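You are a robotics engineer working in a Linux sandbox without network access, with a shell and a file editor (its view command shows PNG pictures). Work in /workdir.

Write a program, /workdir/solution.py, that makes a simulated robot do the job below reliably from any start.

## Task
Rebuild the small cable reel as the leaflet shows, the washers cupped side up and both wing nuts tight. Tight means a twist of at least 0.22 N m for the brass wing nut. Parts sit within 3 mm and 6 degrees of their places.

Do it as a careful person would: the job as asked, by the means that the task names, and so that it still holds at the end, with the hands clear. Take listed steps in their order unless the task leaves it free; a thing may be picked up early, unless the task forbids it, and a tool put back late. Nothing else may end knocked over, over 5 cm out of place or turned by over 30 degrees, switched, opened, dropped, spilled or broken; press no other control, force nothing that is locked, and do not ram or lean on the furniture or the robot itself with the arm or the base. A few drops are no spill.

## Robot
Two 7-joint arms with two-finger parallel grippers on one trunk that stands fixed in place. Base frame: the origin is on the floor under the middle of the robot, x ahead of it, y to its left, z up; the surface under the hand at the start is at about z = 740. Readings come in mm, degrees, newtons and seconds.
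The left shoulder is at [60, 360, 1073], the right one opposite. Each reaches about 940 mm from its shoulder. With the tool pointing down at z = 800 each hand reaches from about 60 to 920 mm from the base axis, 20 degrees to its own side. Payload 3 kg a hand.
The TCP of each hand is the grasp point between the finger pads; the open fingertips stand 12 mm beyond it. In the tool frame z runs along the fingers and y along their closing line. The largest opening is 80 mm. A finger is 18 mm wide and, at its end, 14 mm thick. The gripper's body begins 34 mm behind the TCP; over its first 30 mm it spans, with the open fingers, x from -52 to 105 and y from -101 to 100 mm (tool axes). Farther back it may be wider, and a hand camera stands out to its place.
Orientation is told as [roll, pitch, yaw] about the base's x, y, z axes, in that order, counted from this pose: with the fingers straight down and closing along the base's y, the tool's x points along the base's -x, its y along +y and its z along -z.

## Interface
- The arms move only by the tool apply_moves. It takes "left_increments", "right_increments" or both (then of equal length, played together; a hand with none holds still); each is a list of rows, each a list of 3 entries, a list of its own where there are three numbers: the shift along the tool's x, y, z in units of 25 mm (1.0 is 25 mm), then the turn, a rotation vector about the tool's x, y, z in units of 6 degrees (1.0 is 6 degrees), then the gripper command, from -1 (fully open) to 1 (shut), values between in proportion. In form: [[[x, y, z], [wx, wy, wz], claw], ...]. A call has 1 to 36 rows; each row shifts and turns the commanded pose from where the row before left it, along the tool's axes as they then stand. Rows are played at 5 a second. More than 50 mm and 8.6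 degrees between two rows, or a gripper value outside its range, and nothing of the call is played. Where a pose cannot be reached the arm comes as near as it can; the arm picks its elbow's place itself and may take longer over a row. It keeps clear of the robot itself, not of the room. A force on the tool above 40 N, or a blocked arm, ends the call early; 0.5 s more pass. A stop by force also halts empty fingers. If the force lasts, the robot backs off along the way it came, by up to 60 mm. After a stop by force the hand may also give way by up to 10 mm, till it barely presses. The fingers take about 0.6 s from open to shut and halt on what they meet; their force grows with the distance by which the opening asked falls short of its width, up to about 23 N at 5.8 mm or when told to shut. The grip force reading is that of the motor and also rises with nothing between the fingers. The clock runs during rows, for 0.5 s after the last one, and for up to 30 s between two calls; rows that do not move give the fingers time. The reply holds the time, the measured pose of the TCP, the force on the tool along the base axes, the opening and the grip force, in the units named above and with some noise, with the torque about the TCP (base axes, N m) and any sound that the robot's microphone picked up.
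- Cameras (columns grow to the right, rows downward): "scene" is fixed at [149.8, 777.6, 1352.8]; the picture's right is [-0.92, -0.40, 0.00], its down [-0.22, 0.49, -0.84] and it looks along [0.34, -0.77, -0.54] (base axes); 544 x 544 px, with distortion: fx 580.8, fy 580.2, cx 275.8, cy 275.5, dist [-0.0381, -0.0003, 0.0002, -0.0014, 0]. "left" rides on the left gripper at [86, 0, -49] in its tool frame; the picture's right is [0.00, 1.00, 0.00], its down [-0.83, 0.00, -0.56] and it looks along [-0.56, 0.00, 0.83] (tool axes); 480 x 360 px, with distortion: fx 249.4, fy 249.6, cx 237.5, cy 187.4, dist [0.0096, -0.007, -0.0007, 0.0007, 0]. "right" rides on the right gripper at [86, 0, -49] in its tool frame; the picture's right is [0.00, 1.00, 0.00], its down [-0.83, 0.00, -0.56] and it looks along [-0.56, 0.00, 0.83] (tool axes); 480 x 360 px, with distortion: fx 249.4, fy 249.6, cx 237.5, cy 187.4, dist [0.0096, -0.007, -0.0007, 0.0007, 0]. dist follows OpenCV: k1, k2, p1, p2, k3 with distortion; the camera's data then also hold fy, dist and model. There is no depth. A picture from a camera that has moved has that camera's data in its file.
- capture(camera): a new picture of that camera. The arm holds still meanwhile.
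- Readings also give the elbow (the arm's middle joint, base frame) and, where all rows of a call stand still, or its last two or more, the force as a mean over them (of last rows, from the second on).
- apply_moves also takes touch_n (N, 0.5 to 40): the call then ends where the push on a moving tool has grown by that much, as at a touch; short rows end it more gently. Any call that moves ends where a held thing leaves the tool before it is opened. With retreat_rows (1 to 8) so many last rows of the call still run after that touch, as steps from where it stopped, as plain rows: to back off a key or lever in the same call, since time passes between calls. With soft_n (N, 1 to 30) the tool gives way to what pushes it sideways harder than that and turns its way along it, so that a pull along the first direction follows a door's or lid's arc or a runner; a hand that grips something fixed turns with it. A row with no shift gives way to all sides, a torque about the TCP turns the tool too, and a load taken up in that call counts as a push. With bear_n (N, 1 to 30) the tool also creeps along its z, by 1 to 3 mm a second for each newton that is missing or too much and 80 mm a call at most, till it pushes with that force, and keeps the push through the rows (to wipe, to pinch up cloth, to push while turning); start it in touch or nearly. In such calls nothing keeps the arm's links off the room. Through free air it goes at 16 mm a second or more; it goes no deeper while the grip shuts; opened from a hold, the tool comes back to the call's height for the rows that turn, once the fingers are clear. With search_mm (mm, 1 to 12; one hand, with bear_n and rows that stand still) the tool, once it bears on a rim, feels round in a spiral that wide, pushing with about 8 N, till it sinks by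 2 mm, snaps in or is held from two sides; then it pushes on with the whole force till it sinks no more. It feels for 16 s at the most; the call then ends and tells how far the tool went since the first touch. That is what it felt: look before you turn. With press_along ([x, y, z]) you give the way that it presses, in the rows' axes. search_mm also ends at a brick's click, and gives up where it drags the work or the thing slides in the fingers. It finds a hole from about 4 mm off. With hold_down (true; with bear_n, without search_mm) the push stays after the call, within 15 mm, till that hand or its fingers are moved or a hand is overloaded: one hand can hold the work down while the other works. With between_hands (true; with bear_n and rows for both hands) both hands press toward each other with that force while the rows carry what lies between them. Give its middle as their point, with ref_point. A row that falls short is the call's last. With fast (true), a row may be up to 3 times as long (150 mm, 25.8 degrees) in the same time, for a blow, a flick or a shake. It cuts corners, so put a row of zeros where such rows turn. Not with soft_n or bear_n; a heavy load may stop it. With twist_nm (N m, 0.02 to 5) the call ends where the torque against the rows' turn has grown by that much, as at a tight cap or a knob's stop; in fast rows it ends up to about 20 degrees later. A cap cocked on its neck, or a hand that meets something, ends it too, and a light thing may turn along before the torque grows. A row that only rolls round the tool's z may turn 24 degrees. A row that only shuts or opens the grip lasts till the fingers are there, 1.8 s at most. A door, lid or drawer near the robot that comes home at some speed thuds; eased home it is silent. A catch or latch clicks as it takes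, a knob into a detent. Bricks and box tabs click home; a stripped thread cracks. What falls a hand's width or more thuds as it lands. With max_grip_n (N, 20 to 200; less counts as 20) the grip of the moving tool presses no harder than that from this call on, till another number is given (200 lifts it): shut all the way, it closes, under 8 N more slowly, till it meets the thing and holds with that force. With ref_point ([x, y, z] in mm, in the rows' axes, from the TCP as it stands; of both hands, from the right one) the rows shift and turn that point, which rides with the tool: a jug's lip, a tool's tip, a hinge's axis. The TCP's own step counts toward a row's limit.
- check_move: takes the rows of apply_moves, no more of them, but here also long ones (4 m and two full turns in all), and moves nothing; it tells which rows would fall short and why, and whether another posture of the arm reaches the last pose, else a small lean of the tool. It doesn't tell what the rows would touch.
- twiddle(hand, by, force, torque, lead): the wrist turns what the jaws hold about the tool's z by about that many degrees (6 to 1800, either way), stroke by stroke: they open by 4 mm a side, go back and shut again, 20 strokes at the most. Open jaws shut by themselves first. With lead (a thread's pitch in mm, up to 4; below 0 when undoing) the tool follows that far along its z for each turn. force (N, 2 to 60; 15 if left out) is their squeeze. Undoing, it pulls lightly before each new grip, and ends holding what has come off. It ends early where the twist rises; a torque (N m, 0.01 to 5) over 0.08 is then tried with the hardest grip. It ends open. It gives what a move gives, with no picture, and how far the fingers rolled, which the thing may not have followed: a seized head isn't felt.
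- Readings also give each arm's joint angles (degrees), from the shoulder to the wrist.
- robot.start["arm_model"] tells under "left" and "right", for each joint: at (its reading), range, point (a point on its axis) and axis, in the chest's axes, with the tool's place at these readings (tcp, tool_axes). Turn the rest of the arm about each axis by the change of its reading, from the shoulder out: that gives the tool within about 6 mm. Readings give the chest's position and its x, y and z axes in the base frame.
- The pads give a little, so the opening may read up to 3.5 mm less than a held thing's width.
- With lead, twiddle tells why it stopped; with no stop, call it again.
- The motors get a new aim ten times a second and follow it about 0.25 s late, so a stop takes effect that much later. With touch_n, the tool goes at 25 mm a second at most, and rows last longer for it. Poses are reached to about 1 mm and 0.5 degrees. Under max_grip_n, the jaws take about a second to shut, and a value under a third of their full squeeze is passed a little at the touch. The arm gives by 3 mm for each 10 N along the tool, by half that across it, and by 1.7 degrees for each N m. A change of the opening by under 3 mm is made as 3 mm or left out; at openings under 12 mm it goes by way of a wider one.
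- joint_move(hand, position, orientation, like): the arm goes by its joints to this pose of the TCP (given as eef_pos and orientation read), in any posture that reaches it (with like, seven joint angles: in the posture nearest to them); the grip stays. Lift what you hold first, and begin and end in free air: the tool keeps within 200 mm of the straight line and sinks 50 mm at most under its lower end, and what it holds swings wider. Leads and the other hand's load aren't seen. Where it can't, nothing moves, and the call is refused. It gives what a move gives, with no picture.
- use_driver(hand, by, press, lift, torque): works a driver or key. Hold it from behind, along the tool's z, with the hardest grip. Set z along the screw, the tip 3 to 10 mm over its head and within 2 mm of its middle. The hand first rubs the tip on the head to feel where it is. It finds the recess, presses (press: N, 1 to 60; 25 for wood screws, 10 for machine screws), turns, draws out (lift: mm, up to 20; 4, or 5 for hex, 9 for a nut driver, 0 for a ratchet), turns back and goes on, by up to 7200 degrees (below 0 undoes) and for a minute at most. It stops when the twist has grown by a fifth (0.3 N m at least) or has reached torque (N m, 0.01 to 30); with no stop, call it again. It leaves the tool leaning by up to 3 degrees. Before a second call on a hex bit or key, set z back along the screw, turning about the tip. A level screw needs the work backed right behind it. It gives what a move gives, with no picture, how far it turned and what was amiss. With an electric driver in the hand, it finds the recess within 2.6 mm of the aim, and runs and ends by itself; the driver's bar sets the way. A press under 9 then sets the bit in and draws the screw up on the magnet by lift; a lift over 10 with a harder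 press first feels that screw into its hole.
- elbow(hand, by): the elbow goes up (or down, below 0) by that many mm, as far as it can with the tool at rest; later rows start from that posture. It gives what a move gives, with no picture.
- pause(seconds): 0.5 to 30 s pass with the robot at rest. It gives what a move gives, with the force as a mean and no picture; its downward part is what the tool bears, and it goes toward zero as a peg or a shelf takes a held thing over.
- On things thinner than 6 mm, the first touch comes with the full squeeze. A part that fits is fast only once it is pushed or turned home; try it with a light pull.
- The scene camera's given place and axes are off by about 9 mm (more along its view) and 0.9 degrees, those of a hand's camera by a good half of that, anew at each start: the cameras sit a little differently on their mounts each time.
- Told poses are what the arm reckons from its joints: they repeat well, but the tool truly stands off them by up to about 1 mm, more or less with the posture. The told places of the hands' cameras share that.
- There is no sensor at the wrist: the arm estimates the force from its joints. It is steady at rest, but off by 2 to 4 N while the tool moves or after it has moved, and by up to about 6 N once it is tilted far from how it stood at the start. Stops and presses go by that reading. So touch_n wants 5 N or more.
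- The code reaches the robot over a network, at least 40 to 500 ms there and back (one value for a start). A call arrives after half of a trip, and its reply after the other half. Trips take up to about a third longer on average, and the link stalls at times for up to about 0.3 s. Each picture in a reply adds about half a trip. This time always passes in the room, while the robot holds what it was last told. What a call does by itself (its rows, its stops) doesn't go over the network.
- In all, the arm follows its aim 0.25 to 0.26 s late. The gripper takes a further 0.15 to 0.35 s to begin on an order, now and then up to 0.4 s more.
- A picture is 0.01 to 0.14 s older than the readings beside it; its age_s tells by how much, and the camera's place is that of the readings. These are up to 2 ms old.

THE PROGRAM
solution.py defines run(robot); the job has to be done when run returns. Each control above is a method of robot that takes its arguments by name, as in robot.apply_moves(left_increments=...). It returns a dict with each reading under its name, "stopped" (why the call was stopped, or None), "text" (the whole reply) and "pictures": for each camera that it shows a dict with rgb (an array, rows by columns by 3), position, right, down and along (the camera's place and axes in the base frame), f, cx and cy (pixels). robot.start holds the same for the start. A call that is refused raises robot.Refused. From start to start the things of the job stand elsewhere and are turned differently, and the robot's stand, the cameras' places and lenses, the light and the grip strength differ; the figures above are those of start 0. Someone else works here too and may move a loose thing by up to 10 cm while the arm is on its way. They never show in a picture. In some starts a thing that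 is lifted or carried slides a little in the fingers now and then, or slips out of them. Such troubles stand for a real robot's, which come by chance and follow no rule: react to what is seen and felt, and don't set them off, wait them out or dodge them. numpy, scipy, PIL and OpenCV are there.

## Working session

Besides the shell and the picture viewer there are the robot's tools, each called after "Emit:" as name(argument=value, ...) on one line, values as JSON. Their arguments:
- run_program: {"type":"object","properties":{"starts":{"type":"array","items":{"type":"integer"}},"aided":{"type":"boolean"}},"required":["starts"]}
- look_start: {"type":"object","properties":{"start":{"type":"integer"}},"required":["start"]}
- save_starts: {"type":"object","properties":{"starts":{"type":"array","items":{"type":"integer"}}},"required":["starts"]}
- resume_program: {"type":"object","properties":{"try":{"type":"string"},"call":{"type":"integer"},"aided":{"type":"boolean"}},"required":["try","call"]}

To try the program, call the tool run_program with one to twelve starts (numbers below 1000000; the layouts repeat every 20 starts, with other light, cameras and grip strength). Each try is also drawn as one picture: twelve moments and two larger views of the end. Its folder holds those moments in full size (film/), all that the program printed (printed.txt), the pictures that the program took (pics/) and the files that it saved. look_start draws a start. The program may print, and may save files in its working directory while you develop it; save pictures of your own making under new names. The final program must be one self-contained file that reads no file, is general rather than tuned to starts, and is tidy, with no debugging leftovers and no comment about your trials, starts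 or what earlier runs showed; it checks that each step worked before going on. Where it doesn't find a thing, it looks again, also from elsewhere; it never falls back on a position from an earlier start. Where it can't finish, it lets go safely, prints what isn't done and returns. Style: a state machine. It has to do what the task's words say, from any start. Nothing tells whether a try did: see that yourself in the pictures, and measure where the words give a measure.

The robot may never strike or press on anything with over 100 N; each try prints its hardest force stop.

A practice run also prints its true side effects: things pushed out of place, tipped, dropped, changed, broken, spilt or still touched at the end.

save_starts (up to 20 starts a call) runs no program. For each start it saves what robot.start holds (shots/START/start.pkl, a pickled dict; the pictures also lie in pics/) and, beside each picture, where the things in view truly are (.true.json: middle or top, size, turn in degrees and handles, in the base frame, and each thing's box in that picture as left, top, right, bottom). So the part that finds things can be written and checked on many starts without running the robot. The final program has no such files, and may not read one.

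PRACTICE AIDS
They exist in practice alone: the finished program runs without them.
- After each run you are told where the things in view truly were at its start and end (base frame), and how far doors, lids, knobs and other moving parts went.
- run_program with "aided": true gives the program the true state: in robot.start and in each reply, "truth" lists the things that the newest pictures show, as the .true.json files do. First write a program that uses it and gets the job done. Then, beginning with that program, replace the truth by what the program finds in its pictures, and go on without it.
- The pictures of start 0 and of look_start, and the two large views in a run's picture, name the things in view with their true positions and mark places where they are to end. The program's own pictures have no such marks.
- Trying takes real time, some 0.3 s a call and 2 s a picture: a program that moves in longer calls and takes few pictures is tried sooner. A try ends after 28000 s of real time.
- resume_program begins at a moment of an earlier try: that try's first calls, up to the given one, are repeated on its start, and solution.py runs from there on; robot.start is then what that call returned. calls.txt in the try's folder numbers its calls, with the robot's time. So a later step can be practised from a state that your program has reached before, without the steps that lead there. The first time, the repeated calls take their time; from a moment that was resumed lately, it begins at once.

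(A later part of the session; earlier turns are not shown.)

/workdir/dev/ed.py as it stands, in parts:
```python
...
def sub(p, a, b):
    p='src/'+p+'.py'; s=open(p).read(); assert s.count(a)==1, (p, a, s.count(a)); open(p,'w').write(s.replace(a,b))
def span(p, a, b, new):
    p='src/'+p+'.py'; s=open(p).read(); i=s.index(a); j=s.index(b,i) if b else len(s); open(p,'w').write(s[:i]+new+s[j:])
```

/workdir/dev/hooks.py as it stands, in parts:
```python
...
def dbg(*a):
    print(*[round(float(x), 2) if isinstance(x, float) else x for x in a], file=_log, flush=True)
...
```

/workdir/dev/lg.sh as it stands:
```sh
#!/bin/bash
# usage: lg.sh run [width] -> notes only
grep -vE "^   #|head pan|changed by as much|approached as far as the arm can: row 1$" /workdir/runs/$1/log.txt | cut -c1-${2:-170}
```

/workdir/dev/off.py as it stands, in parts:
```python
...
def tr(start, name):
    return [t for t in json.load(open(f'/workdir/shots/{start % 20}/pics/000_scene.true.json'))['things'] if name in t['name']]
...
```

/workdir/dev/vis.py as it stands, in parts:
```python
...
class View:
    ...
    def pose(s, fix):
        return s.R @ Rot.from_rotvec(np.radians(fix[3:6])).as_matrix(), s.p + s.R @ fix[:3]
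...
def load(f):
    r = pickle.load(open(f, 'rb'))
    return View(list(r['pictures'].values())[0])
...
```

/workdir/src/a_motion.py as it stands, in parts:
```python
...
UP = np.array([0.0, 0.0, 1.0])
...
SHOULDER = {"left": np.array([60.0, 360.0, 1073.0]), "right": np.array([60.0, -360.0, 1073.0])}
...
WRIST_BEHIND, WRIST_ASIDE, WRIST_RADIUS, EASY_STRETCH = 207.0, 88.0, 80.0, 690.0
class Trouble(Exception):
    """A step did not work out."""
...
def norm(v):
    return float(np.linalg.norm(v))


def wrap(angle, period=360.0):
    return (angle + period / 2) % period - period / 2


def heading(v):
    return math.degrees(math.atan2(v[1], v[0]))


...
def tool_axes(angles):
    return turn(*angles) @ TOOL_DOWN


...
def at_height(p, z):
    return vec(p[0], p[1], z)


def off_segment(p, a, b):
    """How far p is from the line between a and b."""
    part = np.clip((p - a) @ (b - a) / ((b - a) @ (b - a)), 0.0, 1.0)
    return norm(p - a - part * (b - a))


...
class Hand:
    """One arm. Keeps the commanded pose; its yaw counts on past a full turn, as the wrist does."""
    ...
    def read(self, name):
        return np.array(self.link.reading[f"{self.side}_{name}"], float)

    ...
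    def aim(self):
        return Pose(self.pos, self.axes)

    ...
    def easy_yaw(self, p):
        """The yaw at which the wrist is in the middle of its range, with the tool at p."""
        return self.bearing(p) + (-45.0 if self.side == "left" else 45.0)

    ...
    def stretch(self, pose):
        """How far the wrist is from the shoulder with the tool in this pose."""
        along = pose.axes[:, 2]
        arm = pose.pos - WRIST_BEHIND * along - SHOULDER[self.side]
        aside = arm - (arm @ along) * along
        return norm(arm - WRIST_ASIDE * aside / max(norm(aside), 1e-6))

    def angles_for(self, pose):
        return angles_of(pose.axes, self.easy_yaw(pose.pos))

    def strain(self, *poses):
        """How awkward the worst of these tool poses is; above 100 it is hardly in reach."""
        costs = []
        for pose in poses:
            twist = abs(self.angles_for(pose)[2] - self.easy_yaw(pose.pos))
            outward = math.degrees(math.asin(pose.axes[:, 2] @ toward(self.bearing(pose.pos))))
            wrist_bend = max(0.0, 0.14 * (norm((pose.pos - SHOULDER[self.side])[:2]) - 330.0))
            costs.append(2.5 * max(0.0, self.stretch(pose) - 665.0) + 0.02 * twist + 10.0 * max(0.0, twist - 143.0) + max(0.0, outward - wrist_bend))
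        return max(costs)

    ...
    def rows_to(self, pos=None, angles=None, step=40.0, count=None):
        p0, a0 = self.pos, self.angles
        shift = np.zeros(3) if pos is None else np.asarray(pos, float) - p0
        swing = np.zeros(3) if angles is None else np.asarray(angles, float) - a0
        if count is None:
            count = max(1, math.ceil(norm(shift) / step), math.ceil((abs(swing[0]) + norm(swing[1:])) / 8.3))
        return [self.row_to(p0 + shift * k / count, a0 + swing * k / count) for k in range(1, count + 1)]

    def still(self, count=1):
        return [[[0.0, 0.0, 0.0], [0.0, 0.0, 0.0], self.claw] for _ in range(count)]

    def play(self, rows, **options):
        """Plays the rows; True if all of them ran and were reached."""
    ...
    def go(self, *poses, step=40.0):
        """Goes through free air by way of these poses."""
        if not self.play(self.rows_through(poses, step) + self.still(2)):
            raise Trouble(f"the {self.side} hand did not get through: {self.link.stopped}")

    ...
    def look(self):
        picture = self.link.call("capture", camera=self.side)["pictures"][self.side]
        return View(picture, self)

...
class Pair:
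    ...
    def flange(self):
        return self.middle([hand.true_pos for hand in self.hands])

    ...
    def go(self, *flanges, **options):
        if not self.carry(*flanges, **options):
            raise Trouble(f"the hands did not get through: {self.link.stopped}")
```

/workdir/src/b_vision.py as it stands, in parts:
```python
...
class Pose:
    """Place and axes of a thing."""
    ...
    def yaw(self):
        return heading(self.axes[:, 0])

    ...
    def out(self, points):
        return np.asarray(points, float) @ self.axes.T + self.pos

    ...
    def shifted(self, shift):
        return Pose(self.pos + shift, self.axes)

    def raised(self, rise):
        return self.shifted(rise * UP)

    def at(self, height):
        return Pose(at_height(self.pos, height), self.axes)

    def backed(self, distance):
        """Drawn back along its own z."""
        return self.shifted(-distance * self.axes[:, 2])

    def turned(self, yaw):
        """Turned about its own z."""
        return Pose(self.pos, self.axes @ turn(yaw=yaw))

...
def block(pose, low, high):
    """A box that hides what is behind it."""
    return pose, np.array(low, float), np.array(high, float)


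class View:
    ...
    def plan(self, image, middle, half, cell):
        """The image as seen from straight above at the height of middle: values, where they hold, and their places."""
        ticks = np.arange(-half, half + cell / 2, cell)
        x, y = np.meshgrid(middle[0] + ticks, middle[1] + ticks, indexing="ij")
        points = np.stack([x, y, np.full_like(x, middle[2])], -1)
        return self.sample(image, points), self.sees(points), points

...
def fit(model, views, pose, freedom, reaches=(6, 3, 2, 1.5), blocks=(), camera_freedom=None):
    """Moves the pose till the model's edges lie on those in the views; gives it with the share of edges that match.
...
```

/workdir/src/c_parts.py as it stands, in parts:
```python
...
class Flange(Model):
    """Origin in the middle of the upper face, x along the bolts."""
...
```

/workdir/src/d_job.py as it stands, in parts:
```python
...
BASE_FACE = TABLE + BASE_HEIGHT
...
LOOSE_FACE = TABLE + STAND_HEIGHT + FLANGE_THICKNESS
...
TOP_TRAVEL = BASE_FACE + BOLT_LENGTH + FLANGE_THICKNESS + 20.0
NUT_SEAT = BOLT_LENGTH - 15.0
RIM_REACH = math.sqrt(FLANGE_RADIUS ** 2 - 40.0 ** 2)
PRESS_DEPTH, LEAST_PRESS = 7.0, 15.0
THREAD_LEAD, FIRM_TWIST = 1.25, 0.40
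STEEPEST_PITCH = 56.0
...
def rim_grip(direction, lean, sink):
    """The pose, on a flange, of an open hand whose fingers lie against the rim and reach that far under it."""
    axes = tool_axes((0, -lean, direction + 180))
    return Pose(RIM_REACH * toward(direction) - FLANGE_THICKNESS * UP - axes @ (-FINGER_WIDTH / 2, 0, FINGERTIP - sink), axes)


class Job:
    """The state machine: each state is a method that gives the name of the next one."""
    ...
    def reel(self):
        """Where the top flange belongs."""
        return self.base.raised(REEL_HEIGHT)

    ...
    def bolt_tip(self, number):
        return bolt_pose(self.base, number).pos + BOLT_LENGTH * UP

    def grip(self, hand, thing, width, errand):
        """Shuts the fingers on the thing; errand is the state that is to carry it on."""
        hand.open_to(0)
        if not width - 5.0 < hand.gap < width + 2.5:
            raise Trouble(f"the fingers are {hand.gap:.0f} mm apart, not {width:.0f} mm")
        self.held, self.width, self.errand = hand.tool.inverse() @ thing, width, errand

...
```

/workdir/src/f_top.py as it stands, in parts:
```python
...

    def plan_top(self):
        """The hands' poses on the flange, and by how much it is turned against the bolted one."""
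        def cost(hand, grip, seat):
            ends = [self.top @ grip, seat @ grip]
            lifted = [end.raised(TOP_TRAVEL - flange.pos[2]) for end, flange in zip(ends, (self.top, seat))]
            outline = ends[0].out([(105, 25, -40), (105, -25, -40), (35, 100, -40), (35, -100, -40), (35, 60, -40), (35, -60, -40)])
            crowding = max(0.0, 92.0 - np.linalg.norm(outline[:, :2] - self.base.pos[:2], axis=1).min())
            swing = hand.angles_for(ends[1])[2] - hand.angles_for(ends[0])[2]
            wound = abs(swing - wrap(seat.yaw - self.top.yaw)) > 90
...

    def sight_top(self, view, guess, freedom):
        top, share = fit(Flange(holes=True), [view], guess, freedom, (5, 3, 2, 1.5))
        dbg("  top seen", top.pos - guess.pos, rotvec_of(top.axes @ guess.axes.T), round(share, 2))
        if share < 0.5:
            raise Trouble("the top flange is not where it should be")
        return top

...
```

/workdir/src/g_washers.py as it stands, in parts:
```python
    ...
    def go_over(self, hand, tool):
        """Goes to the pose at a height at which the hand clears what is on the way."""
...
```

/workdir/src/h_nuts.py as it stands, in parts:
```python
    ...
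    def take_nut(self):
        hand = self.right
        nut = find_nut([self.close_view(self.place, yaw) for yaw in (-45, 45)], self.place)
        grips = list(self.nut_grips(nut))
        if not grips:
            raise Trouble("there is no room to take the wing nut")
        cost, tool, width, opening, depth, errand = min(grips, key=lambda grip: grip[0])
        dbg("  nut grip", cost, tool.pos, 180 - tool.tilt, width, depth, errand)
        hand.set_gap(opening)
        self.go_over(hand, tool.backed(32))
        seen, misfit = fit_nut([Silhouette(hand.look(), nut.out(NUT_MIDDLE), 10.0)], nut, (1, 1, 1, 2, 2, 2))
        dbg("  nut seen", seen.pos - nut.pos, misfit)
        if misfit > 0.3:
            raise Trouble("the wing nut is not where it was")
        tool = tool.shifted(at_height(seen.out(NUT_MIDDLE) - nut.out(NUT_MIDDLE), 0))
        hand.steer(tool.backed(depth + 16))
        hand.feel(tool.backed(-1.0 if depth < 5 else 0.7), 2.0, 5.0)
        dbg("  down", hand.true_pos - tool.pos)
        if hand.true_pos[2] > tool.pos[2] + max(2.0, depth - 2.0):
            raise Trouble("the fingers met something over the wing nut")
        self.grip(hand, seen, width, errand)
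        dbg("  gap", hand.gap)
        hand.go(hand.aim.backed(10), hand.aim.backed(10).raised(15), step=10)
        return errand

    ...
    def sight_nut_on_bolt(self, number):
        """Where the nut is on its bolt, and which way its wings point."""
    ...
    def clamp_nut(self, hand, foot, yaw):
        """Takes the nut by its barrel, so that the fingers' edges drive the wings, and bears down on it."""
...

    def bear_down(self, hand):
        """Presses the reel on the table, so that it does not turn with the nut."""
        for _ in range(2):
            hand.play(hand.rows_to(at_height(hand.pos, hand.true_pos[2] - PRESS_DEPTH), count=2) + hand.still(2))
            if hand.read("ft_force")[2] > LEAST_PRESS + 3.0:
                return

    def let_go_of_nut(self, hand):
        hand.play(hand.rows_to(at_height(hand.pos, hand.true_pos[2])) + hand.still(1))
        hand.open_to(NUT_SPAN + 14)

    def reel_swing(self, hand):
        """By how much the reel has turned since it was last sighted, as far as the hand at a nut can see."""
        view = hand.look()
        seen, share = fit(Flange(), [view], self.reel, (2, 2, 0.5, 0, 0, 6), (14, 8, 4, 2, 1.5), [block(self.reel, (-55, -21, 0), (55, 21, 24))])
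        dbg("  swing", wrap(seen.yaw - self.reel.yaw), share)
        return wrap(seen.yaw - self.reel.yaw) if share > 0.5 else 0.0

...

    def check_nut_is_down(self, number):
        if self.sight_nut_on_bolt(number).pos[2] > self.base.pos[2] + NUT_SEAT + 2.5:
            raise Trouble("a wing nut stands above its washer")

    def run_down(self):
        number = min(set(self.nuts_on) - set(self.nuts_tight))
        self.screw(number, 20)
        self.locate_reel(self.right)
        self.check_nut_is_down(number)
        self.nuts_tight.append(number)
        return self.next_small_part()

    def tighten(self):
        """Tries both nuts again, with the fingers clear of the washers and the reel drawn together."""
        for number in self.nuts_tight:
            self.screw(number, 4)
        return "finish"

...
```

```bash
cd /workdir; grep -v "head pan" runs/041_start13/log.txt | awk '/^   #(31[5-9]|32[0-9]|33[0-3]|35[0-9]|36[0-9]|37[0-2]) /' | grep -v capture | sed 's/ e\[.*\] / /' | cut -c1-190; head -c 1500 runs/041_start13/printed.txt
```

```text
   #315 t628.4 apply r n1 p[577.1,14.2,866.6] o[0.1,0.3,12.6] F[1.5,-0.4,1.0] T[0.04,0.24,0.18] g52.2/0.1 j[59,33,-24,107,19,44,11] 
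   #316 t633.9 apply r n24 p[576.7,13.8,868.9] o[0.1,-0.1,-167.5] F[0.1,-0.6,0.1] T[0.03,0.09,0.04] g52.2/0.1 j[30,30,7,107,-5,43,-153] 
   #317 t635.2 apply r n3 p[577.3,14.2,867.8] o[0.1,-0.1,-167.0] F[0.6,-0.9,-0.1] T[0.11,0.12,0.08] g52.2/0.0 j[29,31,7,107,-5,42,-154] 
   #318 t636.6 apply r n1 p[577.4,14.2,867.8] o[0.1,-0.1,-167.0] F[0.8,-1.0,0.0] T[0.07,0.13,0.07] g14.1/34.1 j[29,31,7,107,-5,42,-154] 
   #319 t638.1 apply r n4 p[577.5,14.2,867.8] o[0.1,0.1,-167.0] F[-2.9,-4.1,11.7] T[0.06,0.2,0.08] g14.1/33.9 j[29,31,7,107,-5,42,-154] 
   #320 t639.6 apply r n4 p[577.5,14.3,867.8] o[0.1,0.1,-167.0] F[-2.8,-4.0,11.6] T[0.06,0.18,0.08] g14.1/34.3 j[29,31,7,107,-5,42,-154] 
   #321 t650.1 apply r n33 p[578.1,14.4,866.3] o[0.0,-0.1,12.6] F[-3.5,-2.7,8.8] T[-0.08,0.07,0.13] g14.1/34.3 j[59,34,-25,106,20,44,11] {'twist_nm': 0.35}
   #322 t652.0 apply r n2 p[577.8,14.2,866.4] o[0.0,-0.1,12.5] F[0.6,0.2,-1.0] T[0.01,-0.04,0.08] g14.1/33.9 j[59,33,-25,107,19,44,11] 
   #323 t654.0 apply r n1 p[577.8,14.2,866.7] o[0.0,-0.1,12.5] F[0.2,0.2,0.3] T[0.03,0.11,0.01] g52.2/0.0 j[59,33,-25,107,19,44,11] 
   #324 t659.5 apply r n24 p[577.8,14.5,868.9] o[0.1,0.1,-167.6] F[1.4,0.0,-0.3] T[0.06,0.16,0.1] g52.2/0.1 j[30,31,7,107,-5,42,-153] 
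   #325 t660.9 apply r n3 p[577.0,14.8,868.9] o[0.0,-0.4,-167.1] F[1.4,0.2,-1.1] T[0.07,0.14,0.07] g52.2/0.0 j[29,31,7,107,-5,43,-154] 
   #326 t662.4 apply r n1 p[577.1,14.7,868.4] o[0.0,-0.4,-167.1] F[1.4,0.3,-0.5] T[0.11,0.14,0.1] g14.1/34.1 j[29,31,7,107,-5,43,-154] 
   #327 t663.9 apply r n4 p[577.3,14.8,868.4] o[0.0,-0.3,-167.1] F[-2.6,-2.9,11.0] T[0.11,0.21,0.09] g14.1/34.0 j[29,31,7,107,-5,43,-154] 
   #328 t665.4 apply r n4 p[577.3,14.8,868.4] o[0.0,-0.2,-167.1] F[-2.4,-2.8,10.9] T[0.08,0.17,0.13] g14.1/34.3 j[29,31,7,107,-5,43,-154] 
   #329 t672.5 apply r n33 p[577.9,13.6,866.7] o[-0.1,0.1,98.4] F[0.8,0.7,-0.3] T[-0.01,0.05,0.11] g14.1/34.2 j[45,31,-9,107,7,42,-67] {'twist_nm': 0.35}
   #330 t674.0 apply r n4 p[578.1,13.7,866.7] o[-0.1,0.0,98.5] F[-4.0,-3.4,13.1] T[-0.06,0.15,0.15] g14.1/34.3 j[44,31,-9,107,7,42,-67] 
   #331 t675.5 apply r n4 p[578.1,13.7,866.7] o[-0.2,-0.1,98.5] F[-3.7,-3.3,12.9] T[-0.05,0.15,0.16] g14.1/34.2 j[44,31,-9,107,7,42,-67] 
   #333 t677.4 apply r n4 p[578.1,13.7,866.6] o[-0.1,-0.2,94.2] F[-4.3,-4.2,14.0] T[0.03,0.22,0.26] g14.1/34.5 j[45,31,-10,107,8,42,-63] 
   #351 t694.3 apply r n4 p[578.9,15.3,866.3] o[0.0,-0.4,49.4] F[0.0,-1.0,13.0] T[-0.07,0.2,0.37] g14.8/34.3 j[52,32,-17,107,13,43,-22] 
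   #353 t697.9 apply r n8 p[579.2,15.2,866.1] o[0.1,-0.4,19.9] F[-0.2,0.5,0.5] T[-0.14,0.1,0.2] g14.4/34.2 j[58,33,-23,107,18,44,4] {'twist_nm': 0.35}
   #354 t699.4 apply r n4 p[579.9,15.2,866.2] o[0.1,-0.5,20.0] F[-4.1,-3.4,14.1] T[-0.19,0.28,0.26] g14.3/34.4 j[58,33,-23,106,18,43,4] 
   #355 t700.9 apply r n4 p[579.9,15.2,866.2] o[0.1,-0.5,20.0] F[-4.0,-3.4,14.2] T[-0.18,0.25,0.25] g14.3/34.1 j[58,33,-23,106,18,43,4] 
   #357 t702.8 apply r n4 p[580.6,16.2,866.1] o[0.2,-0.6,15.3] F[-1.9,0.2,13.5] T[-0.14,0.02,0.44] g14.6/33.6 j[58,34,-24,106,19,43,8] 
   #359 t704.7 apply r n4 p[580.8,16.2,866.0] o[0.3,-0.7,13.6] F[-3.2,0.1,14.2] T[-0.18,-0.06,0.44] g14.7/33.5 j[58,34,-24,106,19,43,10] 
   #361 t706.1 apply r n2 p[580.3,15.3,866.2] o[0.2,-0.4,13.1] F[1.4,1.8,0.5] T[-0.11,-0.16,0.19] g14.6/34.1 j[58,34,-24,106,19,44,10] 
   #362 t707.7 apply r n1 p[579.3,15.1,866.2] o[0.2,-0.4,12.5] F[0.5,0.7,0.4] T[-0.09,-0.03,0.1] g52.6/0.1 j[58,34,-24,107,19,44,11] 
   #363 t713.2 apply r n24 p[577.5,14.2,867.8] o[-0.1,0.0,-167.2] F[0.7,-0.6,-0.7] T[0.06,0.02,0.04] g52.6/0.1 j[27,31,9,107,-7,42,-153] 
   #364 t714.5 apply r n3 p[577.5,14.2,867.9] o[-0.1,0.0,-167.3] F[0.7,-0.6,-0.5] T[0.06,0.02,0.05] g52.6/0.0 j[27,31,9,107,-7,42,-152] 
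   #365 t716.2 apply r n1 p[577.3,14.3,868.2] o[-0.1,0.0,-167.2] F[0.5,0.2,0.5] T[-0.03,0.08,0.05] g14.1/34.2 j[27,31,9,107,-7,42,-153] 
   #366 t717.7 apply r n4 p[577.4,14.3,868.2] o[-0.1,0.2,-167.3] F[-4.1,-3.4,13.6] T[-0.04,0.12,-0.04] g14.1/33.9 j[29,31,7,107,-6,42,-153] 
   #367 t719.2 apply r n4 p[577.4,14.3,868.1] o[-0.1,0.2,-167.3] F[-3.8,-3.4,13.5] T[-0.05,0.08,-0.05] g14.1/34.4 j[29,31,7,107,-6,42,-153] 
   #368 t720.5 apply r n33 p[577.9,14.4,867.5] o[-0.1,0.1,-172.9] F[1.4,1.3,-0.7] T[-0.12,0.19,0.19] g14.4/34.2 j[30,31,7,107,-5,42,-148] {'twist_nm': 0.35}
   #369 t722.0 apply r n4 p[577.9,14.4,867.4] o[-0.1,0.3,-172.7] F[-3.8,-3.4,13.1] T[-0.13,0.16,0.16] g14.3/34.0 j[29,31,7,107,-5,42,-148] 
   #370 t723.5 apply r n4 p[578.0,14.4,867.4] o[-0.2,0.3,-172.6] F[-3.7,-3.4,13.1] T[-0.08,0.16,0.16] g14.3/34.3 j[29,31,7,107,-5,42,-148] 
   #372 t725.4 apply r n4 p[578.6,14.4,867.2] o[-0.3,0.6,-177.1] F[-3.7,-3.7,12.9] T[-0.04,0.15,0.5] g14.8/33.6 j[30,31,6,108,-5,42,-144] 
TROUBLE run_down 567 the wing nut is not where it was
TROUBLE find_washer 586 no washer is to be seen
TROUBLE find_washer 605 no washer is to be seen
TROUBLE find_washer 624 no washer is to be seen
TROUBLE find_washer 643 no washer is to be seen
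TROUBLE find_washer 662 no washer is to be seen
TROUBLE find_washer 681 no washer is to be seen
END check_small_parts
Not done: 2 washer(s) to lay, 1 wing nut(s) to tighten, 1 last check to pass
```

```bash
cd /workdir && for r in 027_start0 027_start5; do grep "stroke [0-9]* " runs/$r/log.txt | sed -n '3p;6p;10p;12p' | cut -c1-120; done; python3 - <<'E'
import pickle
for s in (0,13):
    d=pickle.load(open(f'/workdir/shots/{s}/start.pkl','rb'))
    print(s, d.keys()); print(d['text'][:1500] if s==13 else '')
E
```

```text
  stroke 2 [481.9  39.5 873.6] [-0.9 -2.1 16. ] -0.09 14.8
  stroke 5 [481.3  38.9 868.2] [1.2 0.7 9. ] -0.04 14.4
  stroke 9 [481.9  38.8 866.2] [-3.   1.2 11.4] 0.08 14.4
  stroke 11 [481.5  39.  868.1] [-1.7  0.7 12.4] 0.11 14.1
  stroke 2 [463.1 -40.5 872.7] [ 4.2  1.4 16.2] -0.11 14.9
  stroke 5 [462.6 -41.6 871.6] [-2.8 -0.4 16.5] 0.09 14.7
  stroke 9 [461.4 -41.3 868.3] [-0.3  0.9 10.9] 0.1 14.3
  stroke 11 [462.8 -41.7 865.8] [-5.5 -3.  20.1] 0.17 14.3
0 dict_keys(['stopped', 'text', 'clock', 'left_eef_pos', 'left_orientation', 'left_ft_force', 'left_torque', 'left_finger_gap', 'left_grasp_force', 'left_joint angles', 'left_elbow', 'right_eef_pos', 'right_orientation', 'right_ft_force', 'right_torque', 'right_finger_gap', 'right_grasp_force', 'right_joint angles', 'right_elbow', 'chest position', 'chest axes', 'pictures', 'arm_model'])

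13 dict_keys(['stopped', 'text', 'clock', 'left_eef_pos', 'left_orientation', 'left_ft_force', 'left_torque', 'left_finger_gap', 'left_grasp_force', 'left_joint angles', 'left_elbow', 'right_eef_pos', 'right_orientation', 'right_ft_force', 'right_torque', 'right_finger_gap', 'right_grasp_force', 'right_joint angles', 'right_elbow', 'chest position', 'chest axes', 'head pan, tilt', 'pictures', 'arm_model'])
clock: 0.0
left_eef_pos: [445.8, 301.4, 1002.0]
left_orientation: [0.0, 0.0, 0.0]
left_ft_force: [0.0, 0.0, 0.0]
left_torque: [0.0, 0.0, 0.0]
left_finger_gap: 79.9
left_grasp_force: 0.1
left_joint angles: [4.4, -22.2, 4.3, 152.8, 2.2, 49.3, 7.0]
left_elbow: [15.9, 357.0, 1397.0]
right_eef_pos: [518.4, -137.5, 1080.2]
right_orientation: [-0.2, -0.2, -0.1]
right_ft_force: [0.0, 0.0, 0.0]
right_torque: [0.0, 0.0, 0.0]
right_finger_gap: 79.9
right_grasp_force: 0.1
right_joint angles: [20.0, -6.9, 5.8, 125.2, 0.5, 61.6, 25.6]
right_elbow: [98.1, -337.0, 1396.9]
chest position: [0.2, 0.1, 1072.9]
chest axes: [[1.0, 0.0004, 0.0], [-0.0004, 1.0, 0.0], [0.0, 0.0, 1.0]]
head pan, tilt: [1.9, 58.7]
```

```bash
cd /workdir && cat dev/ed.py && cat > /tmp/e1.py <<'E'
exec(open('dev/ed.py').read())
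sub('h_nuts','''        if misfit > 0.3:
            raise Trouble("the wing nut is not where it was")
        tool = tool.shifted(''','''        if misfit > 0.6:
            raise Trouble("the wing nut is not where it was")
        seen = seen if misfit < 0.2 else nut
        tool = tool.shifted(''')
span('h_nuts','    def bear_down(self, hand):','    def let_go_of_nut','''    def bear_down(self, hand):
        """Presses the reel on the table, so that it does not turn with the nut."""
        for _ in range(6):
            lack = PRESS - hand.read("ft_force")[2]
            if lack < 3.0:
                return
            hand.play(hand.rows_to(hand.pos - lack / ARM_STIFFNESS * UP, count=2) + hand.still(2))
        raise Trouble("the fingers do not bear on the nut")

''')
span('h_nuts','    def reel_swing(self, hand):','    def check_nut_is_down','''    def follow_reel(self, hand):
        """Keeps track of the reel while the hand is at a nut; gives its yaw."""
        seen, share = fit(Flange(), [hand.look()], self.reel, (4, 4, 0.5, 0, 0, 6), (14, 8, 4, 2, 1.5), [block(self.reel, (-55, -21, 0), (55, 21, 24))])
        dbg("  swing", seen.pos - self.reel.pos, wrap(seen.yaw - self.reel.yaw), share)
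        if share < 0.4:
            raise Trouble("the reel has slipped")
        self.base = seen.at(self.base.pos[2])
        return seen.yaw

    def twist_home(self, hand, end):
        """Turns the nut on in short steps, no farther than to the end or while it runs freely; gives the twist that it takes.

        A nut that drags the pressed reel round with it takes a firm twist, whatever the arm feels.
        """
        twists, yaws = [0.0, 0.0], [self.follow_reel(hand)]
        while hand.angles[2] > end + 1 and (len(twists) < 6 or np.mean(twists[-4:]) > SNUG_TWIST):
            self.bear_down(hand)
            hand.play(hand.rows_to(angles=hand.angles - (0, 0, min(5, hand.angles[2] - end)), count=2) + hand.still(2))
            twists.append(hand.read("torque")[2] - np.mean(self.idle_twists))
            dbg("  twist", twists[-1], hand.read("ft_force"))
            yaws.append(self.follow_reel(hand))
            if np.median(twists[-3:]) >= FIRM_TWIST or (wrap(yaws[-3:][0] - yaws[-1]) > 4.0 and max(twists[-3:]) > SNUG_TWIST):
                return FIRM_TWIST
        return np.median(twists[-3:])

    def screw(self, number, twist):
        """Turns the nut, half a turn at a time, till it is tight; twist is what it is thought to take now."""
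        hand = self.right
        nut = self.sight_nut_on_bolt(number)
        seat = self.base.pos[2] + NUT_SEAT
        height = max(nut.pos[2], seat)
        easy = hand.easy_yaw(nut.pos)
        start = easy + 70 + wrap(nut.yaw + 5 - easy - 70, 180)
        offset = at_height(nut.pos - self.bolt_tip(number), 0)
        self.go_over(hand, Pose(at_height(nut.pos, height + 50), tool_axes((0, 0, start))))
        for _ in range(20):
            self.clamp_nut(hand, at_height(self.bolt_tip(number) + offset, height), start)
            self.idle_twists.append(hand.read("torque")[2])
            end = max(start - 180, easy - 150)
            while twist < FIRM_TWIST and hand.angles[2] > end + 1:
                count = math.ceil((hand.angles[2] - end) / (15 if height > seat + 3.0 else 6))
                if twist > SNUG_TWIST or not hand.play(hand.rows_to(angles=(0, 0, end), count=count) + hand.still(2), twist_nm=0.3):
                    twist = self.twist_home(hand, end)
            dbg("  stroke", _, hand.true_pos, hand.read("ft_force"), hand.read("torque")[2], hand.gap)
            self.let_go_of_nut(hand)
            if twist >= FIRM_TWIST:
                hand.go(hand.aim.raised(45))
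                return
            start, height = end + 180, max(height - THREAD_LEAD / 2, seat)
        raise Trouble("the nut does not come down")

''')
sub('h_nuts','self.screw(number, 20)','self.screw(number, 0.0)')
sub('h_nuts','self.screw(number, 4)','self.screw(number, FIRM_TWIST / 2)')
sub('d_job','PRESS_DEPTH, LEAST_PRESS = 7.0, 15.0\nTHREAD_LEAD, FIRM_TWIST = 1.25, 0.40','PRESS, ARM_STIFFNESS = 22.0, 2.7\nTHREAD_LEAD, SNUG_TWIST, FIRM_TWIST = 1.25, 0.15, 0.40')
E
python3 /tmp/e1.py; bash dev/lg.sh 041_start16 220 | sed -n '/STATE take_top/,$p' | head -40; grep -A12 "top plan" runs/041_start16/log.txt | head -14 | cut -c1-220
```

```text
import os; os.chdir('/workdir')
def sub(p, a, b):
    p='src/'+p+'.py'; s=open(p).read(); assert s.count(a)==1, (p, a, s.count(a)); open(p,'w').write(s.replace(a,b))
def span(p, a, b, new):
    p='src/'+p+'.py'; s=open(p).read(); i=s.index(a); j=s.index(b,i) if b else len(s); open(p,'w').write(s[:i]+new+s[j:])
STATE take_top after call 122
  top plan 1.4 0 [81.31395178286472, -98.68604821713531] [8.0, 8.0]
      >> stops so far: 1, the hardest at 43 N
      >> stopped in row 9 (right hand): the force on the tool passed its limit at 43 N (the readings are from after the stop) (hand on the other arm); the commanded pose is now the measured one
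TROUBLE take_top the left hand did not get through: stopped in row 9 (right hand): the force on the tool passed its limit at 43 N (the readings are from after the stop) (hand on the other arm); the commanded pose is now 
STATE check_top after call 123
      >> stops so far: 1, the hardest at 43 N
      >> stops so far: 1, the hardest at 43 N
      >> stops so far: 1, the hardest at 43 N
      >> stops so far: 1, the hardest at 43 N
      >> stops so far: 1, the hardest at 43 N
  top located [ 124.8  -265.79  -53.53] -88.66
      >> stops so far: 1, the hardest at 43 N
STATE check_staves after call 132
      >> stops so far: 1, the hardest at 43 N
      >> stops so far: 1, the hardest at 43 N
      >> stops so far: 1, the hardest at 43 N
      >> stops so far: 1, the hardest at 43 N
  reel located (array([ 0.07, -0.19,  0.69]), 0.0875567351322104)
  filled [0, 1, 2, 3, 4, 5]
STATE take_top after call 137
  top plan 1.4 0 [81.33849314832872, -98.66150685167126] [8.0, 8.0]
      >> stops so far: 2, the hardest at 43 N
      >> stopped in row 8 (left hand): the force on the tool passed its limit at 40 N (the readings are from after the stop) (hand on the other arm); the commanded pose is now the measured one
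TROUBLE take_top the left hand did not get through: stopped in row 8 (left hand): the force on the tool passed its limit at 40 N (the readings are from after the stop) (hand on the other arm); the commanded pose is now t
STATE check_top after call 138
      >> stops so far: 2, the hardest at 43 N
      >> stops so far: 2, the hardest at 43 N
      >> stops so far: 2, the hardest at 43 N
      >> stops so far: 2, the hardest at 43 N
      >> stops so far: 2, the hardest at 43 N
  top located [ 124.67 -265.83  -53.65] -88.7
      >> stops so far: 2, the hardest at 43 N
STATE check_staves after call 147
      >> stops so far: 2, the hardest at 43 N
      >> stops so far: 2, the hardest at 43 N
      >> stops so far: 2, the hardest at 43 N
      >> stops so far: 2, the hardest at 43 N
  reel located (array([-0.01,  0.17,  0.53]), 0.05958545645688673)
  filled [0, 1, 2, 3, 4, 5]
  top plan 1.4 0 [81.31395178286472, -98.68604821713531] [8.0, 8.0]
   #123 t230.8 apply l n18 p[433.0,-142.1,973.7] o[2.9,14.0,-163.1] F[0.7,-0.9,-2.0] T[0.24,-0.1,0.25] g79.4/0.0 j[15,22,44,112,-37,50,-84] e[213,259,1343] 
      >> stops so far: 1, the hardest at 43 N
      >> stopped in row 9 (right hand): the force on the tool passed its limit at 43 N (the readings are from after the stop) (hand on the other arm); the commanded pose is now the measured one
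TROUBLE take_top the left hand did not get through: stopped in row 9 (right hand): the force on the tool passed its limit at 43 N (the readings are from after the stop) (hand on the other arm); the commanded pose is now 
STATE check_top after call 123
   #124 t236.1 apply l n23 p[416.5,340.1,1036.5] o[1.0,0.4,0.4] F[0.3,-0.6,-0.7] T[0.29,-0.08,0.17] g79.4/0.1 j[-17,-34,20,155,12,58,-6] e[-38,299,1379] 
      >> stops so far: 1, the hardest at 43 N
   #125 t237.3 apply r n3 p[423.4,-337.2,1030.8] o[0.7,0.3,-1.6] F[0.6,-2.9,1.5] T[0.09,-0.07,-0.15] g80.0/0.1 j[-1,-30,4,154,3,56,2] e[-26,-353,1388] 
      >> stops so far: 1, the hardest at 43 N
   #126 t239.9 apply r n10 p[389.3,-94.3,1048.5] o[0.7,19.0,39.1] F[-1.5,-0.3,1.2] T[-0.19,-0.25,-0.07] g80.0/0.1 j[18,-9,20,129,3,78,-3] e[77,-325,1397] 
      >> stops so far: 1, the hardest at 43 N
   #127 capture right
--
```

```bash
cd /workdir && bash dev/lg.sh 041_start10 220 | sed -n '/STATE take_top/,$p' | head -24; grep -A34 "top plan" runs/041_start10/log.txt | grep "^   #" | sed -n '8,26p' | cut -c1-200
```

```text
STATE take_top after call 123
  top plan 317.65 0 [120.09567050617639, -59.90432949382364] [23.99999999999997, 0.0]
  top seen [-0.18 -0.52 -0.52] [ 0.    0.   -0.05] 0.99
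  top seen [-0.1  -0.29 -0.13] [ 0.    0.   -0.03] 0.96
  squeeze 4.04
STATE set_top after call 132
      >> right hand out of reach, approached as far as the arm can: row 23 (row 23: the arm is stretched; short by 13.0 mm and 1.0 degrees)
TROUBLE set_top the hands did not get through: out of reach
STATE check_top after call 133
      >> right hand out of reach, approached as far as the arm can: row 5 (row 5: the arm is stretched; short by 4.0 mm and 0.0 degrees)
      >> right hand out of reach, approached as far as the arm can: row 1 (row 1: the arm is stretched; short by 9.0 mm and 0.0 degrees)
TROUBLE check_top the hands did not get through: out of reach
STATE check_top after call 135
      >> right hand out of reach, approached as far as the arm can: row 2 (row 2: the arm is stretched; short by 35.0 mm and 0.0 degrees)
TROUBLE check_top the right hand did not get through: out of reach
STATE check_top after call 137
      >> right hand out of reach, approached as far as the arm can: row 1 (row 1: the arm is stretched; short by 20.0 mm and 0.0 degrees)
TROUBLE check_top the right hand did not get through: out of reach
STATE check_top after call 139
   NEW 143 reel stave [764. -22. 797.] -67.0 8
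TROUBLE check_top the loose flange is not to be seen
STATE check_top after call 153
TROUBLE check_top the loose flange is not to be seen
STATE check_top after call 167
   #129 t239.7 apply r n8 p[833.4,-357.7,790.1] o[0.2,-0.1,120.0] F[-2.2,1.2,1.3] T[-0.03,-0.43,0.08] g79.9/0.0 j[-7,64,12,59,-13,58,-115] e[380,-382,1136] {'touch_n': 8}
   #130 t241.4 apply l n5 p[724.4,-170.3,786.6] o[-0.3,-24.0,-60.0] F[-0.1,0.7,-2.2] T[-0.16,-0.05,-0.04] g79.9/0.2 j[31,73,13,51,-2,34,-27] e[331,178,1087] 
   #130 t241.4 apply r n5 p[827.6,-348.5,789.8] o[0.2,-0.1,120.0] F[-1.5,-0.3,-0.2] T[0.17,-0.32,0.02] g79.9/0.1 j[-7,63,12,62,-13,56,-114] e[378,-380,1145] 
   #131 t243.0 apply l n5 p[727.3,-172.8,785.0] o[-0.3,-23.7,-60.6] F[-5.1,8.4,-1.0] T[-0.18,-0.07,0.01] g79.9/0.0 j[31,75,13,47,-2,37,-27] e[330,176,1076] 
   #131 t243.0 apply r n5 p[827.0,-347.7,791.5] o[0.0,0.3,119.7] F[2.6,-7.3,-0.1] T[0.02,-0.34,0.08] g79.9/0.1 j[-7,62,12,63,-14,56,-113] e[377,-380,1149] 
   #132 t244.7 apply l n5 p[727.2,-173.3,799.3] o[-0.4,-23.7,-60.6] F[-5.0,9.6,-2.8] T[-0.14,-0.04,-0.14] g79.9/0.2 j[31,73,13,49,-2,37,-27] e[330,177,1088] 
   #132 t244.7 apply r n5 p[826.7,-348.4,805.8] o[0.1,0.3,119.6] F[4.1,-7.4,-0.9] T[0.0,-0.2,-0.08] g79.9/0.0 j[-7,61,12,64,-14,56,-113] e[375,-381,1158] 
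   #133 t249.9 apply l n29 p[674.0,46.3,888.2] o[-0.4,-24.0,-41.0] F[-3.2,1.6,-3.3] T[-0.04,-0.06,-0.27] g79.9/0.0 j[16,31,12,113,4,14,-21] e[279,281,1302] 
   #133 t249.9 apply r n29 p[822.3,-93.8,892.9] o[0.0,0.2,138.4] F[3.4,0.4,-0.6] T[-0.02,-0.38,-0.09] g79.9/0.0 j[15,73,14,28,-14,80,-116] e[369,-255,1088] 
   #134 t251.6 apply l n8 p[668.2,52.1,891.7] o[0.4,-24.3,-43.0] F[0.1,0.7,-1.2] T[0.01,-0.21,-0.09] g79.9/0.0 j[14,30,13,115,4,13,-23] e[275,286,1307] 
   #134 t251.6 apply r n8 p[823.3,-97.4,893.4] o[-0.2,-0.1,136.9] F[-1.6,0.1,1.0] T[0.35,-0.45,0.01] g79.9/0.1 j[16,73,11,27,-10,80,-116] e[369,-256,1087] 
   #135 t252.5 apply l n4 p[664.6,56.3,904.3] o[-0.1,-23.9,-43.8] F[-0.2,0.7,-2.1] T[-0.14,-0.11,0.0] g79.9/0.0 j[12,28,14,116,5,15,-25] e[269,293,1315] 
   #135 t252.5 apply r n4 p[824.3,-100.4,900.5] o[-0.2,-0.1,136.4] F[-1.6,0.8,0.1] T[0.12,-0.49,-0.06] g79.9/0.0 j[16,73,11,27,-10,81,-116] e[369,-257,1089] 
   #136 t255.9 apply l n14 p[420.7,341.0,1030.7] o[-0.1,0.3,-0.2] F[0.4,0.6,-0.7] T[0.06,-0.06,0.12] g79.9/0.0 j[1,-30,2,155,1,56,2] e[-29,358,1387] 
   #137 t257.0 apply r n21 p[821.9,-101.5,936.9] o[-0.2,0.0,136.4] F[-0.7,-0.8,1.2] T[0.29,-0.18,-0.01] g79.9/0.0 j[16,70,8,26,-8,84,-116] e[368,-256,1104] 
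```

```bash
cd /workdir && cat > dev/tp.py <<'E'
exec(open('/workdir/dev/off.py').read())
def fake(side):
    h=Hand.__new__(Hand); h.side=side; h.angles=np.zeros(3); return h
def job_for(s):
    j=Job.__new__(Job); j.left,j.right=fake('left'),fake('right')
    b=tr(s,'bolted')[0]; t=[x for x in tr(s,'flange') if 'bolted' not in x['name'] and 'board' not in x['name']][0]
    j.base=Pose((*b['centre'][:2],BASE_FACE),yaw=b['yaw']); j.top=Pose((*t['centre'][:2],LOOSE_FACE),yaw=t['yaw'])
    return j
if __name__=='__main__':
    for s in range(20):
        j=job_for(s); out=[]
        dbg=lambda *a: out.append(a)
        j.plan_top()
        print(s, j.base.pos[:2], j.base.yaw, j.top.pos[:2], j.top.yaw, round(out[0][1]), out[0][2], np.round(out[0][3]), np.round(out[0][4]))
E
python3 dev/tp.py
```

```text
0 [456.  15.] 45.00000000000001 [ 477. -260.] -89.99999999999999 10 180 [120. -60.] [16.  8.]
1 [568.  23.] -95.0 [ 599. -234.] -82.0 13 0 [123. -57.] [ 8. 16.]
2 [451.  83.] -68.00000000000001 [ 543. -191.] -88.0 1 0 [  62. -118.] [8. 8.]
3 [615.  16.] -177.0 [ 679. -261.] -89.99999999999999 11 0 [125. -55.] [16.  8.]
4 [661.  43.] -59.00000000000001 [ 659. -265.] -88.0 10 0 [102. -78.] [16.  8.]
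5 [429. -28.] -24.0 [ 481. -335.] -104.0 3 0 [  66. -114.] [8. 8.]
6 [463. -34.] 68.00000000000001 [ 527. -310.] -89.99999999999999 2 180 [  75. -105.] [8. 8.]
7 [465.  36.] -150.0 [ 511. -265.] -91.0 2 0 [114. -66.] [8. 8.]
8 [460.  69.] -46.0 [ 514. -201.] -89.99999999999999 1 0 [  50. -130.] [8. 8.]
9 [430.  15.] 177.0 [ 469. -263.] -79.0 2 180 [  61. -119.] [8. 8.]
10 [745.  25.] -66.99999999999999 [ 777. -260.] -89.99999999999999 321 0 [120. -60.] [24.  0.]
11 [506. 104.] 116.00000000000001 [ 547. -195.] -91.0 1 180 [  59. -121.] [8. 8.]
12 [425.  27.] 19.0 [ 564. -256.] -88.0 3 180 [107. -73.] [8. 8.]
13 [541.  10.] -174.0 [ 578. -236.] -85.0 58 0 [125. -55.] [ 0. 24.]
14 [620.  -7.] -171.0 [ 670. -259.] -89.99999999999999 51 0 [130. -50.] [ 8. 24.]
15 [454. -19.] 108.0 [ 506. -303.] -97.0 1 180 [  78. -102.] [8. 8.]
16 [385. -83.] -62.0 [ 510. -349.] -89.00000000000001 1 0 [ 81. -99.] [8. 8.]
17 [502. 104.] 116.00000000000001 [ 531. -185.] -87.0 1 180 [  63. -117.] [8. 8.]
18 [483. -88.] 31.0 [ 476. -367.] -94.0 10 180 [111. -69.] [16.  8.]
19 [598. -18.] -18.0 [ 635. -360.] -109.99999999999999 30 180 [120. -60.] [24.  8.]
```

```bash
cd /workdir && cat > /tmp/e2.py <<'E'
exec(open('dev/ed.py').read())
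span('f_top','    def plan_top(self):','    def sight_top','''    def plan_top(self, start, ends):
        """The best way to carry the flange to one of these poses: its cost, the hands' poses on the flange, and that pose."""
        sink = 5.0 if start.pos[2] > LOOSE_FACE - 15.0 else -2.0

        def cost(hand, grip, end):
            tools = [start @ grip, end @ grip]
            lifted = [tool.raised(TOP_TRAVEL - flange.pos[2]) for tool, flange in zip(tools, (start, end))]
            outline = tools[0].out([(105, 25, -40), (105, -25, -40), (35, 100, -40), (35, -100, -40), (35, 60, -40), (35, -60, -40)])
            crowding = max(0.0, 92.0 - np.linalg.norm(outline[:, :2] - self.base.pos[:2], axis=1).min())
            swing = hand.angles_for(tools[1])[2] - hand.angles_for(tools[0])[2]
            wound = abs(swing - wrap(end.yaw - start.yaw)) > 90
            return hand.strain(*tools, *lifted) + 6.0 * crowding + 1000.0 * wound

        def choices(hand, middle, end):
            for direction in range(0, 360, 6):
                if all(abs(wrap(flange.yaw + direction - middle)) <= 80 for flange in (start, end)):
                    grips = {lean: rim_grip(direction, lean, sink) for lean in (0, 8, 16, 24)}
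                    yield from ((cost(hand, grip, end) + abs(lean - 8), direction, grip) for lean, grip in grips.items())

        def nearness(grips, flange):
            wrists = [flange.out(grip.backed(WRIST_BEHIND).pos)[:2] for grip in grips]
            return min(off_segment(wrists[0], SHOULDER["right"][:2], wrists[1]), off_segment(wrists[1], SHOULDER["left"][:2], wrists[0]))

        plans = []
        for end in ends:
            for left, right in itertools.product(choices(self.left, 90, end), choices(self.right, -90, end)):
                askew, grips = abs(wrap(left[1] - right[1] - 180)), (left[2], right[2])
                if askew <= 18:
                    near = min(nearness(grips, flange) for flange in (start, end))
                    plans.append((left[0] + right[0] + 2.0 * askew + 1.5 * max(0.0, 230.0 - near), grips, end))
        return min(plans, key=lambda plan: plan[0], default=(math.inf, None, None))

    def plan_carry(self):
        """The hands' poses on the flange and where to take it: onto the reel or, if that is too awkward, round on its stand first."""
        seats = (self.reel, self.reel.turned(180))
        cost, grips, end = self.plan_top(self.top, seats)
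        for swing in (-50, -25, 25, 50) if cost > 90.0 else ():
            first = self.plan_top(self.top, [self.top.turned(swing)])
            worst = max(first[0], self.plan_top(self.top.turned(swing), seats)[0]) + 40.0
            if worst < cost:
                cost, grips, end = worst, *first[1:]
        dbg("  top plan", cost, end in seats, [heading((self.top @ g).pos - self.top.pos) for g in grips], [180 - g.tilt for g in grips], wrap(end.yaw - self.top.yaw))
        return grips, end

''')
E
python3 /tmp/e2.py; cat > /tmp/t2.py <<'E'
import sys; __name__='x'
exec(open('/workdir/dev/tp.py').read())
import time
for s in (10,4,14,19):
  for yaw in range(-90,90,20):
    j=job_for(s); out=[]; j.base=Pose(j.base.pos,yaw=yaw)
    dbg=lambda *a: out.append(a)
    t=time.time(); c=j.plan_top(j.top,(j.reel,j.reel.turned(180)))[0]; j.plan_carry()
    print(s, yaw, round(c), round(out[0][1]), out[0][2], np.round(out[0][3]), np.round(out[0][4]), round(out[0][5]), round(time.time()-t,1))
E
python3 /tmp/t2.py
```

```text
10 -90 163 163 True [120. -78.] [24.  8.] 0 1.8
10 -70 270 270 True [120. -78.] [24.  0.] 20 1.8
10 -50 375 328 False [120. -78.] [24.  0.] 25 1.8
10 -30 489 379 False [120. -78.] [24.  0.] 25 1.8
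10 -10 373 269 False [132. -66.] [24.  0.] -25 1.8
10 10 246 246 True [132. -66.] [16.  8.] -80 1.8
10 30 146 146 True [126. -72.] [24.  0.] -60 1.8
10 50 146 146 True [126. -72.] [24.  0.] -40 1.8
10 70 146 146 True [126. -72.] [24.  0.] -20 1.8
4 -90 2 2 True [116. -64.] [8. 8.] -2 0.4
4 -70 6 6 True [110. -70.] [8. 8.] 18 0.4
4 -50 18 18 True [ 92. -88.] [24.  8.] 38 0.4
4 -30 55 55 True [  92. -100.] [24.  0.] 58 0.4
4 -10 42 42 True [134. -52.] [ 8. 24.] -102 0.4
4 10 11 11 True [122. -58.] [ 8. 16.] -82 0.4
4 30 3 3 True [116. -64.] [8. 8.] -62 0.4
4 50 2 2 True [116. -64.] [8. 8.] -42 0.4
4 70 2 2 True [116. -64.] [8. 8.] -22 0.4
14 -90 53 53 True [126. -54.] [ 8. 16.] 0 0.5
14 -70 53 53 True [126. -54.] [ 8. 16.] 20 0.4
14 -50 114 114 True [126. -72.] [16. 16.] 40 1.9
14 -30 108 100 False [126. -54.] [16.  8.] -25 1.8
14 -10 58 58 True [126. -54.] [ 8. 24.] -100 0.4
14 10 53 53 True [126. -54.] [ 8. 16.] -80 0.4
14 30 53 53 True [126. -54.] [ 8. 16.] -60 0.4
14 50 53 53 True [126. -54.] [ 8. 16.] -40 0.4
14 70 53 53 True [126. -54.] [ 8. 16.] -20 0.4
19 -90 26 26 True [124. -56.] [24.  8.] 20 0.4
19 -70 36 36 True [118. -62.] [24.  8.] 40 0.4
19 -50 91 91 True [100. -80.] [24. 16.] 60 1.8
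19 -30 50 50 True [130. -50.] [24. 24.] -100 0.4
19 -10 26 26 True [124. -56.] [24.  8.] -80 0.4
19 10 26 26 True [124. -56.] [24.  8.] -60 0.4
19 30 26 26 True [124. -56.] [24.  8.] -40 0.4
19 50 26 26 True [124. -56.] [24.  8.] -20 0.4
19 70 26 26 True [124. -56.] [24.  8.] 0 0.4
```

```bash
cd /workdir && cat > /tmp/e3.py <<'E'
exec(open('dev/ed.py').read())
sub('a_motion','''            costs.append(2.5 * max(0.0, self.stretch(pose) - 665.0) + 0.02 * twist''','''            stretch = max(0.0, self.stretch(pose) - 665.0)
            costs.append(2.0 * stretch + 15.0 * max(0.0, stretch - 40.0) + 0.02 * twist''')
E
python3 /tmp/e3.py; cat > /tmp/t2.py <<'E'
import sys; __name__='x'
exec(open('/workdir/dev/tp.py').read())
import time
for s in (10,14):
  for yaw in range(-87,90,20):
    j=job_for(s); out=[]; j.base=Pose(j.base.pos,yaw=yaw)
    dbg=lambda *a: out.append(a)
    c=j.plan_top(j.top,(j.reel,j.reel.turned(180)))[0]; g,e=j.plan_carry()
    st=[round(h.stretch(f@x)) for h,x in zip((j.left,j.right),g) for f in (j.top,j.top.at(TOP_TRAVEL),e.at(TOP_TRAVEL))]
    def nearness(grips, flange):
            wrists = [flange.out(grip.backed(WRIST_BEHIND).pos)[:2] for grip in grips]
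            return round(min(off_segment(wrists[0], SHOULDER["right"][:2], wrists[1]), off_segment(wrists[1], SHOULDER["left"][:2], wrists[0])))
    print(s, yaw, round(c), round(out[0][1]), out[0][2], np.round(out[0][3]), np.round(out[0][4]), round(out[0][5]), st, nearness(g,j.top), nearness(g,e))
E
python3 /tmp/t2.py
```

```text
10 -87 154 154 True [120. -78.] [24.  8.] 3 [704, 693, 527, 661, 657, 676] 285 312
10 -67 375 294 False [120. -78.] [24.  0.] 25 [704, 693, 682, 654, 650, 690] 261 193
10 -47 941 302 False [120. -78.] [24.  0.] 25 [704, 693, 682, 654, 650, 690] 261 193
10 -27 1051 403 False [144. -54.] [24.  0.] -25 [694, 682, 694, 692, 689, 649] 196 262
10 -7 551 291 False [144. -54.] [24.  0.] -25 [694, 682, 694, 692, 689, 649] 196 262
10 13 226 226 True [144. -54.] [24.  0.] -77 [694, 682, 688, 692, 689, 604] 196 272
10 33 128 128 True [120. -72.] [24.  0.] -57 [704, 693, 701, 664, 661, 606] 258 271
10 53 128 128 True [120. -72.] [24.  0.] -37 [704, 693, 635, 664, 661, 626] 258 286
10 73 128 128 True [120. -72.] [24.  0.] -17 [704, 693, 574, 664, 661, 656] 258 286
14 -87 53 53 True [126. -54.] [ 8. 16.] 3 [659, 653, 460, 622, 618, 612] 227 272
14 -67 53 53 True [126. -54.] [ 8. 16.] 23 [659, 653, 452, 622, 618, 661] 227 229
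14 -47 131 118 False [126. -54.] [16.  8.] -25 [637, 627, 656, 603, 600, 548] 233 282
14 -27 101 100 False [126. -54.] [16.  8.] -25 [637, 627, 656, 603, 600, 548] 233 282
14 -7 54 54 True [126. -54.] [ 8. 16.] -97 [659, 653, 652, 622, 618, 418] 227 232
14 13 53 53 True [126. -54.] [ 8. 16.] -77 [659, 653, 612, 622, 618, 427] 227 275
14 33 53 53 True [126. -54.] [ 8. 16.] -57 [659, 653, 567, 622, 618, 456] 227 290
14 53 53 53 True [126. -54.] [ 8. 16.] -37 [659, 653, 523, 622, 618, 502] 227 290
14 73 53 53 True [126. -54.] [ 8. 16.] -17 [659, 653, 485, 622, 618, 557] 227 290
```

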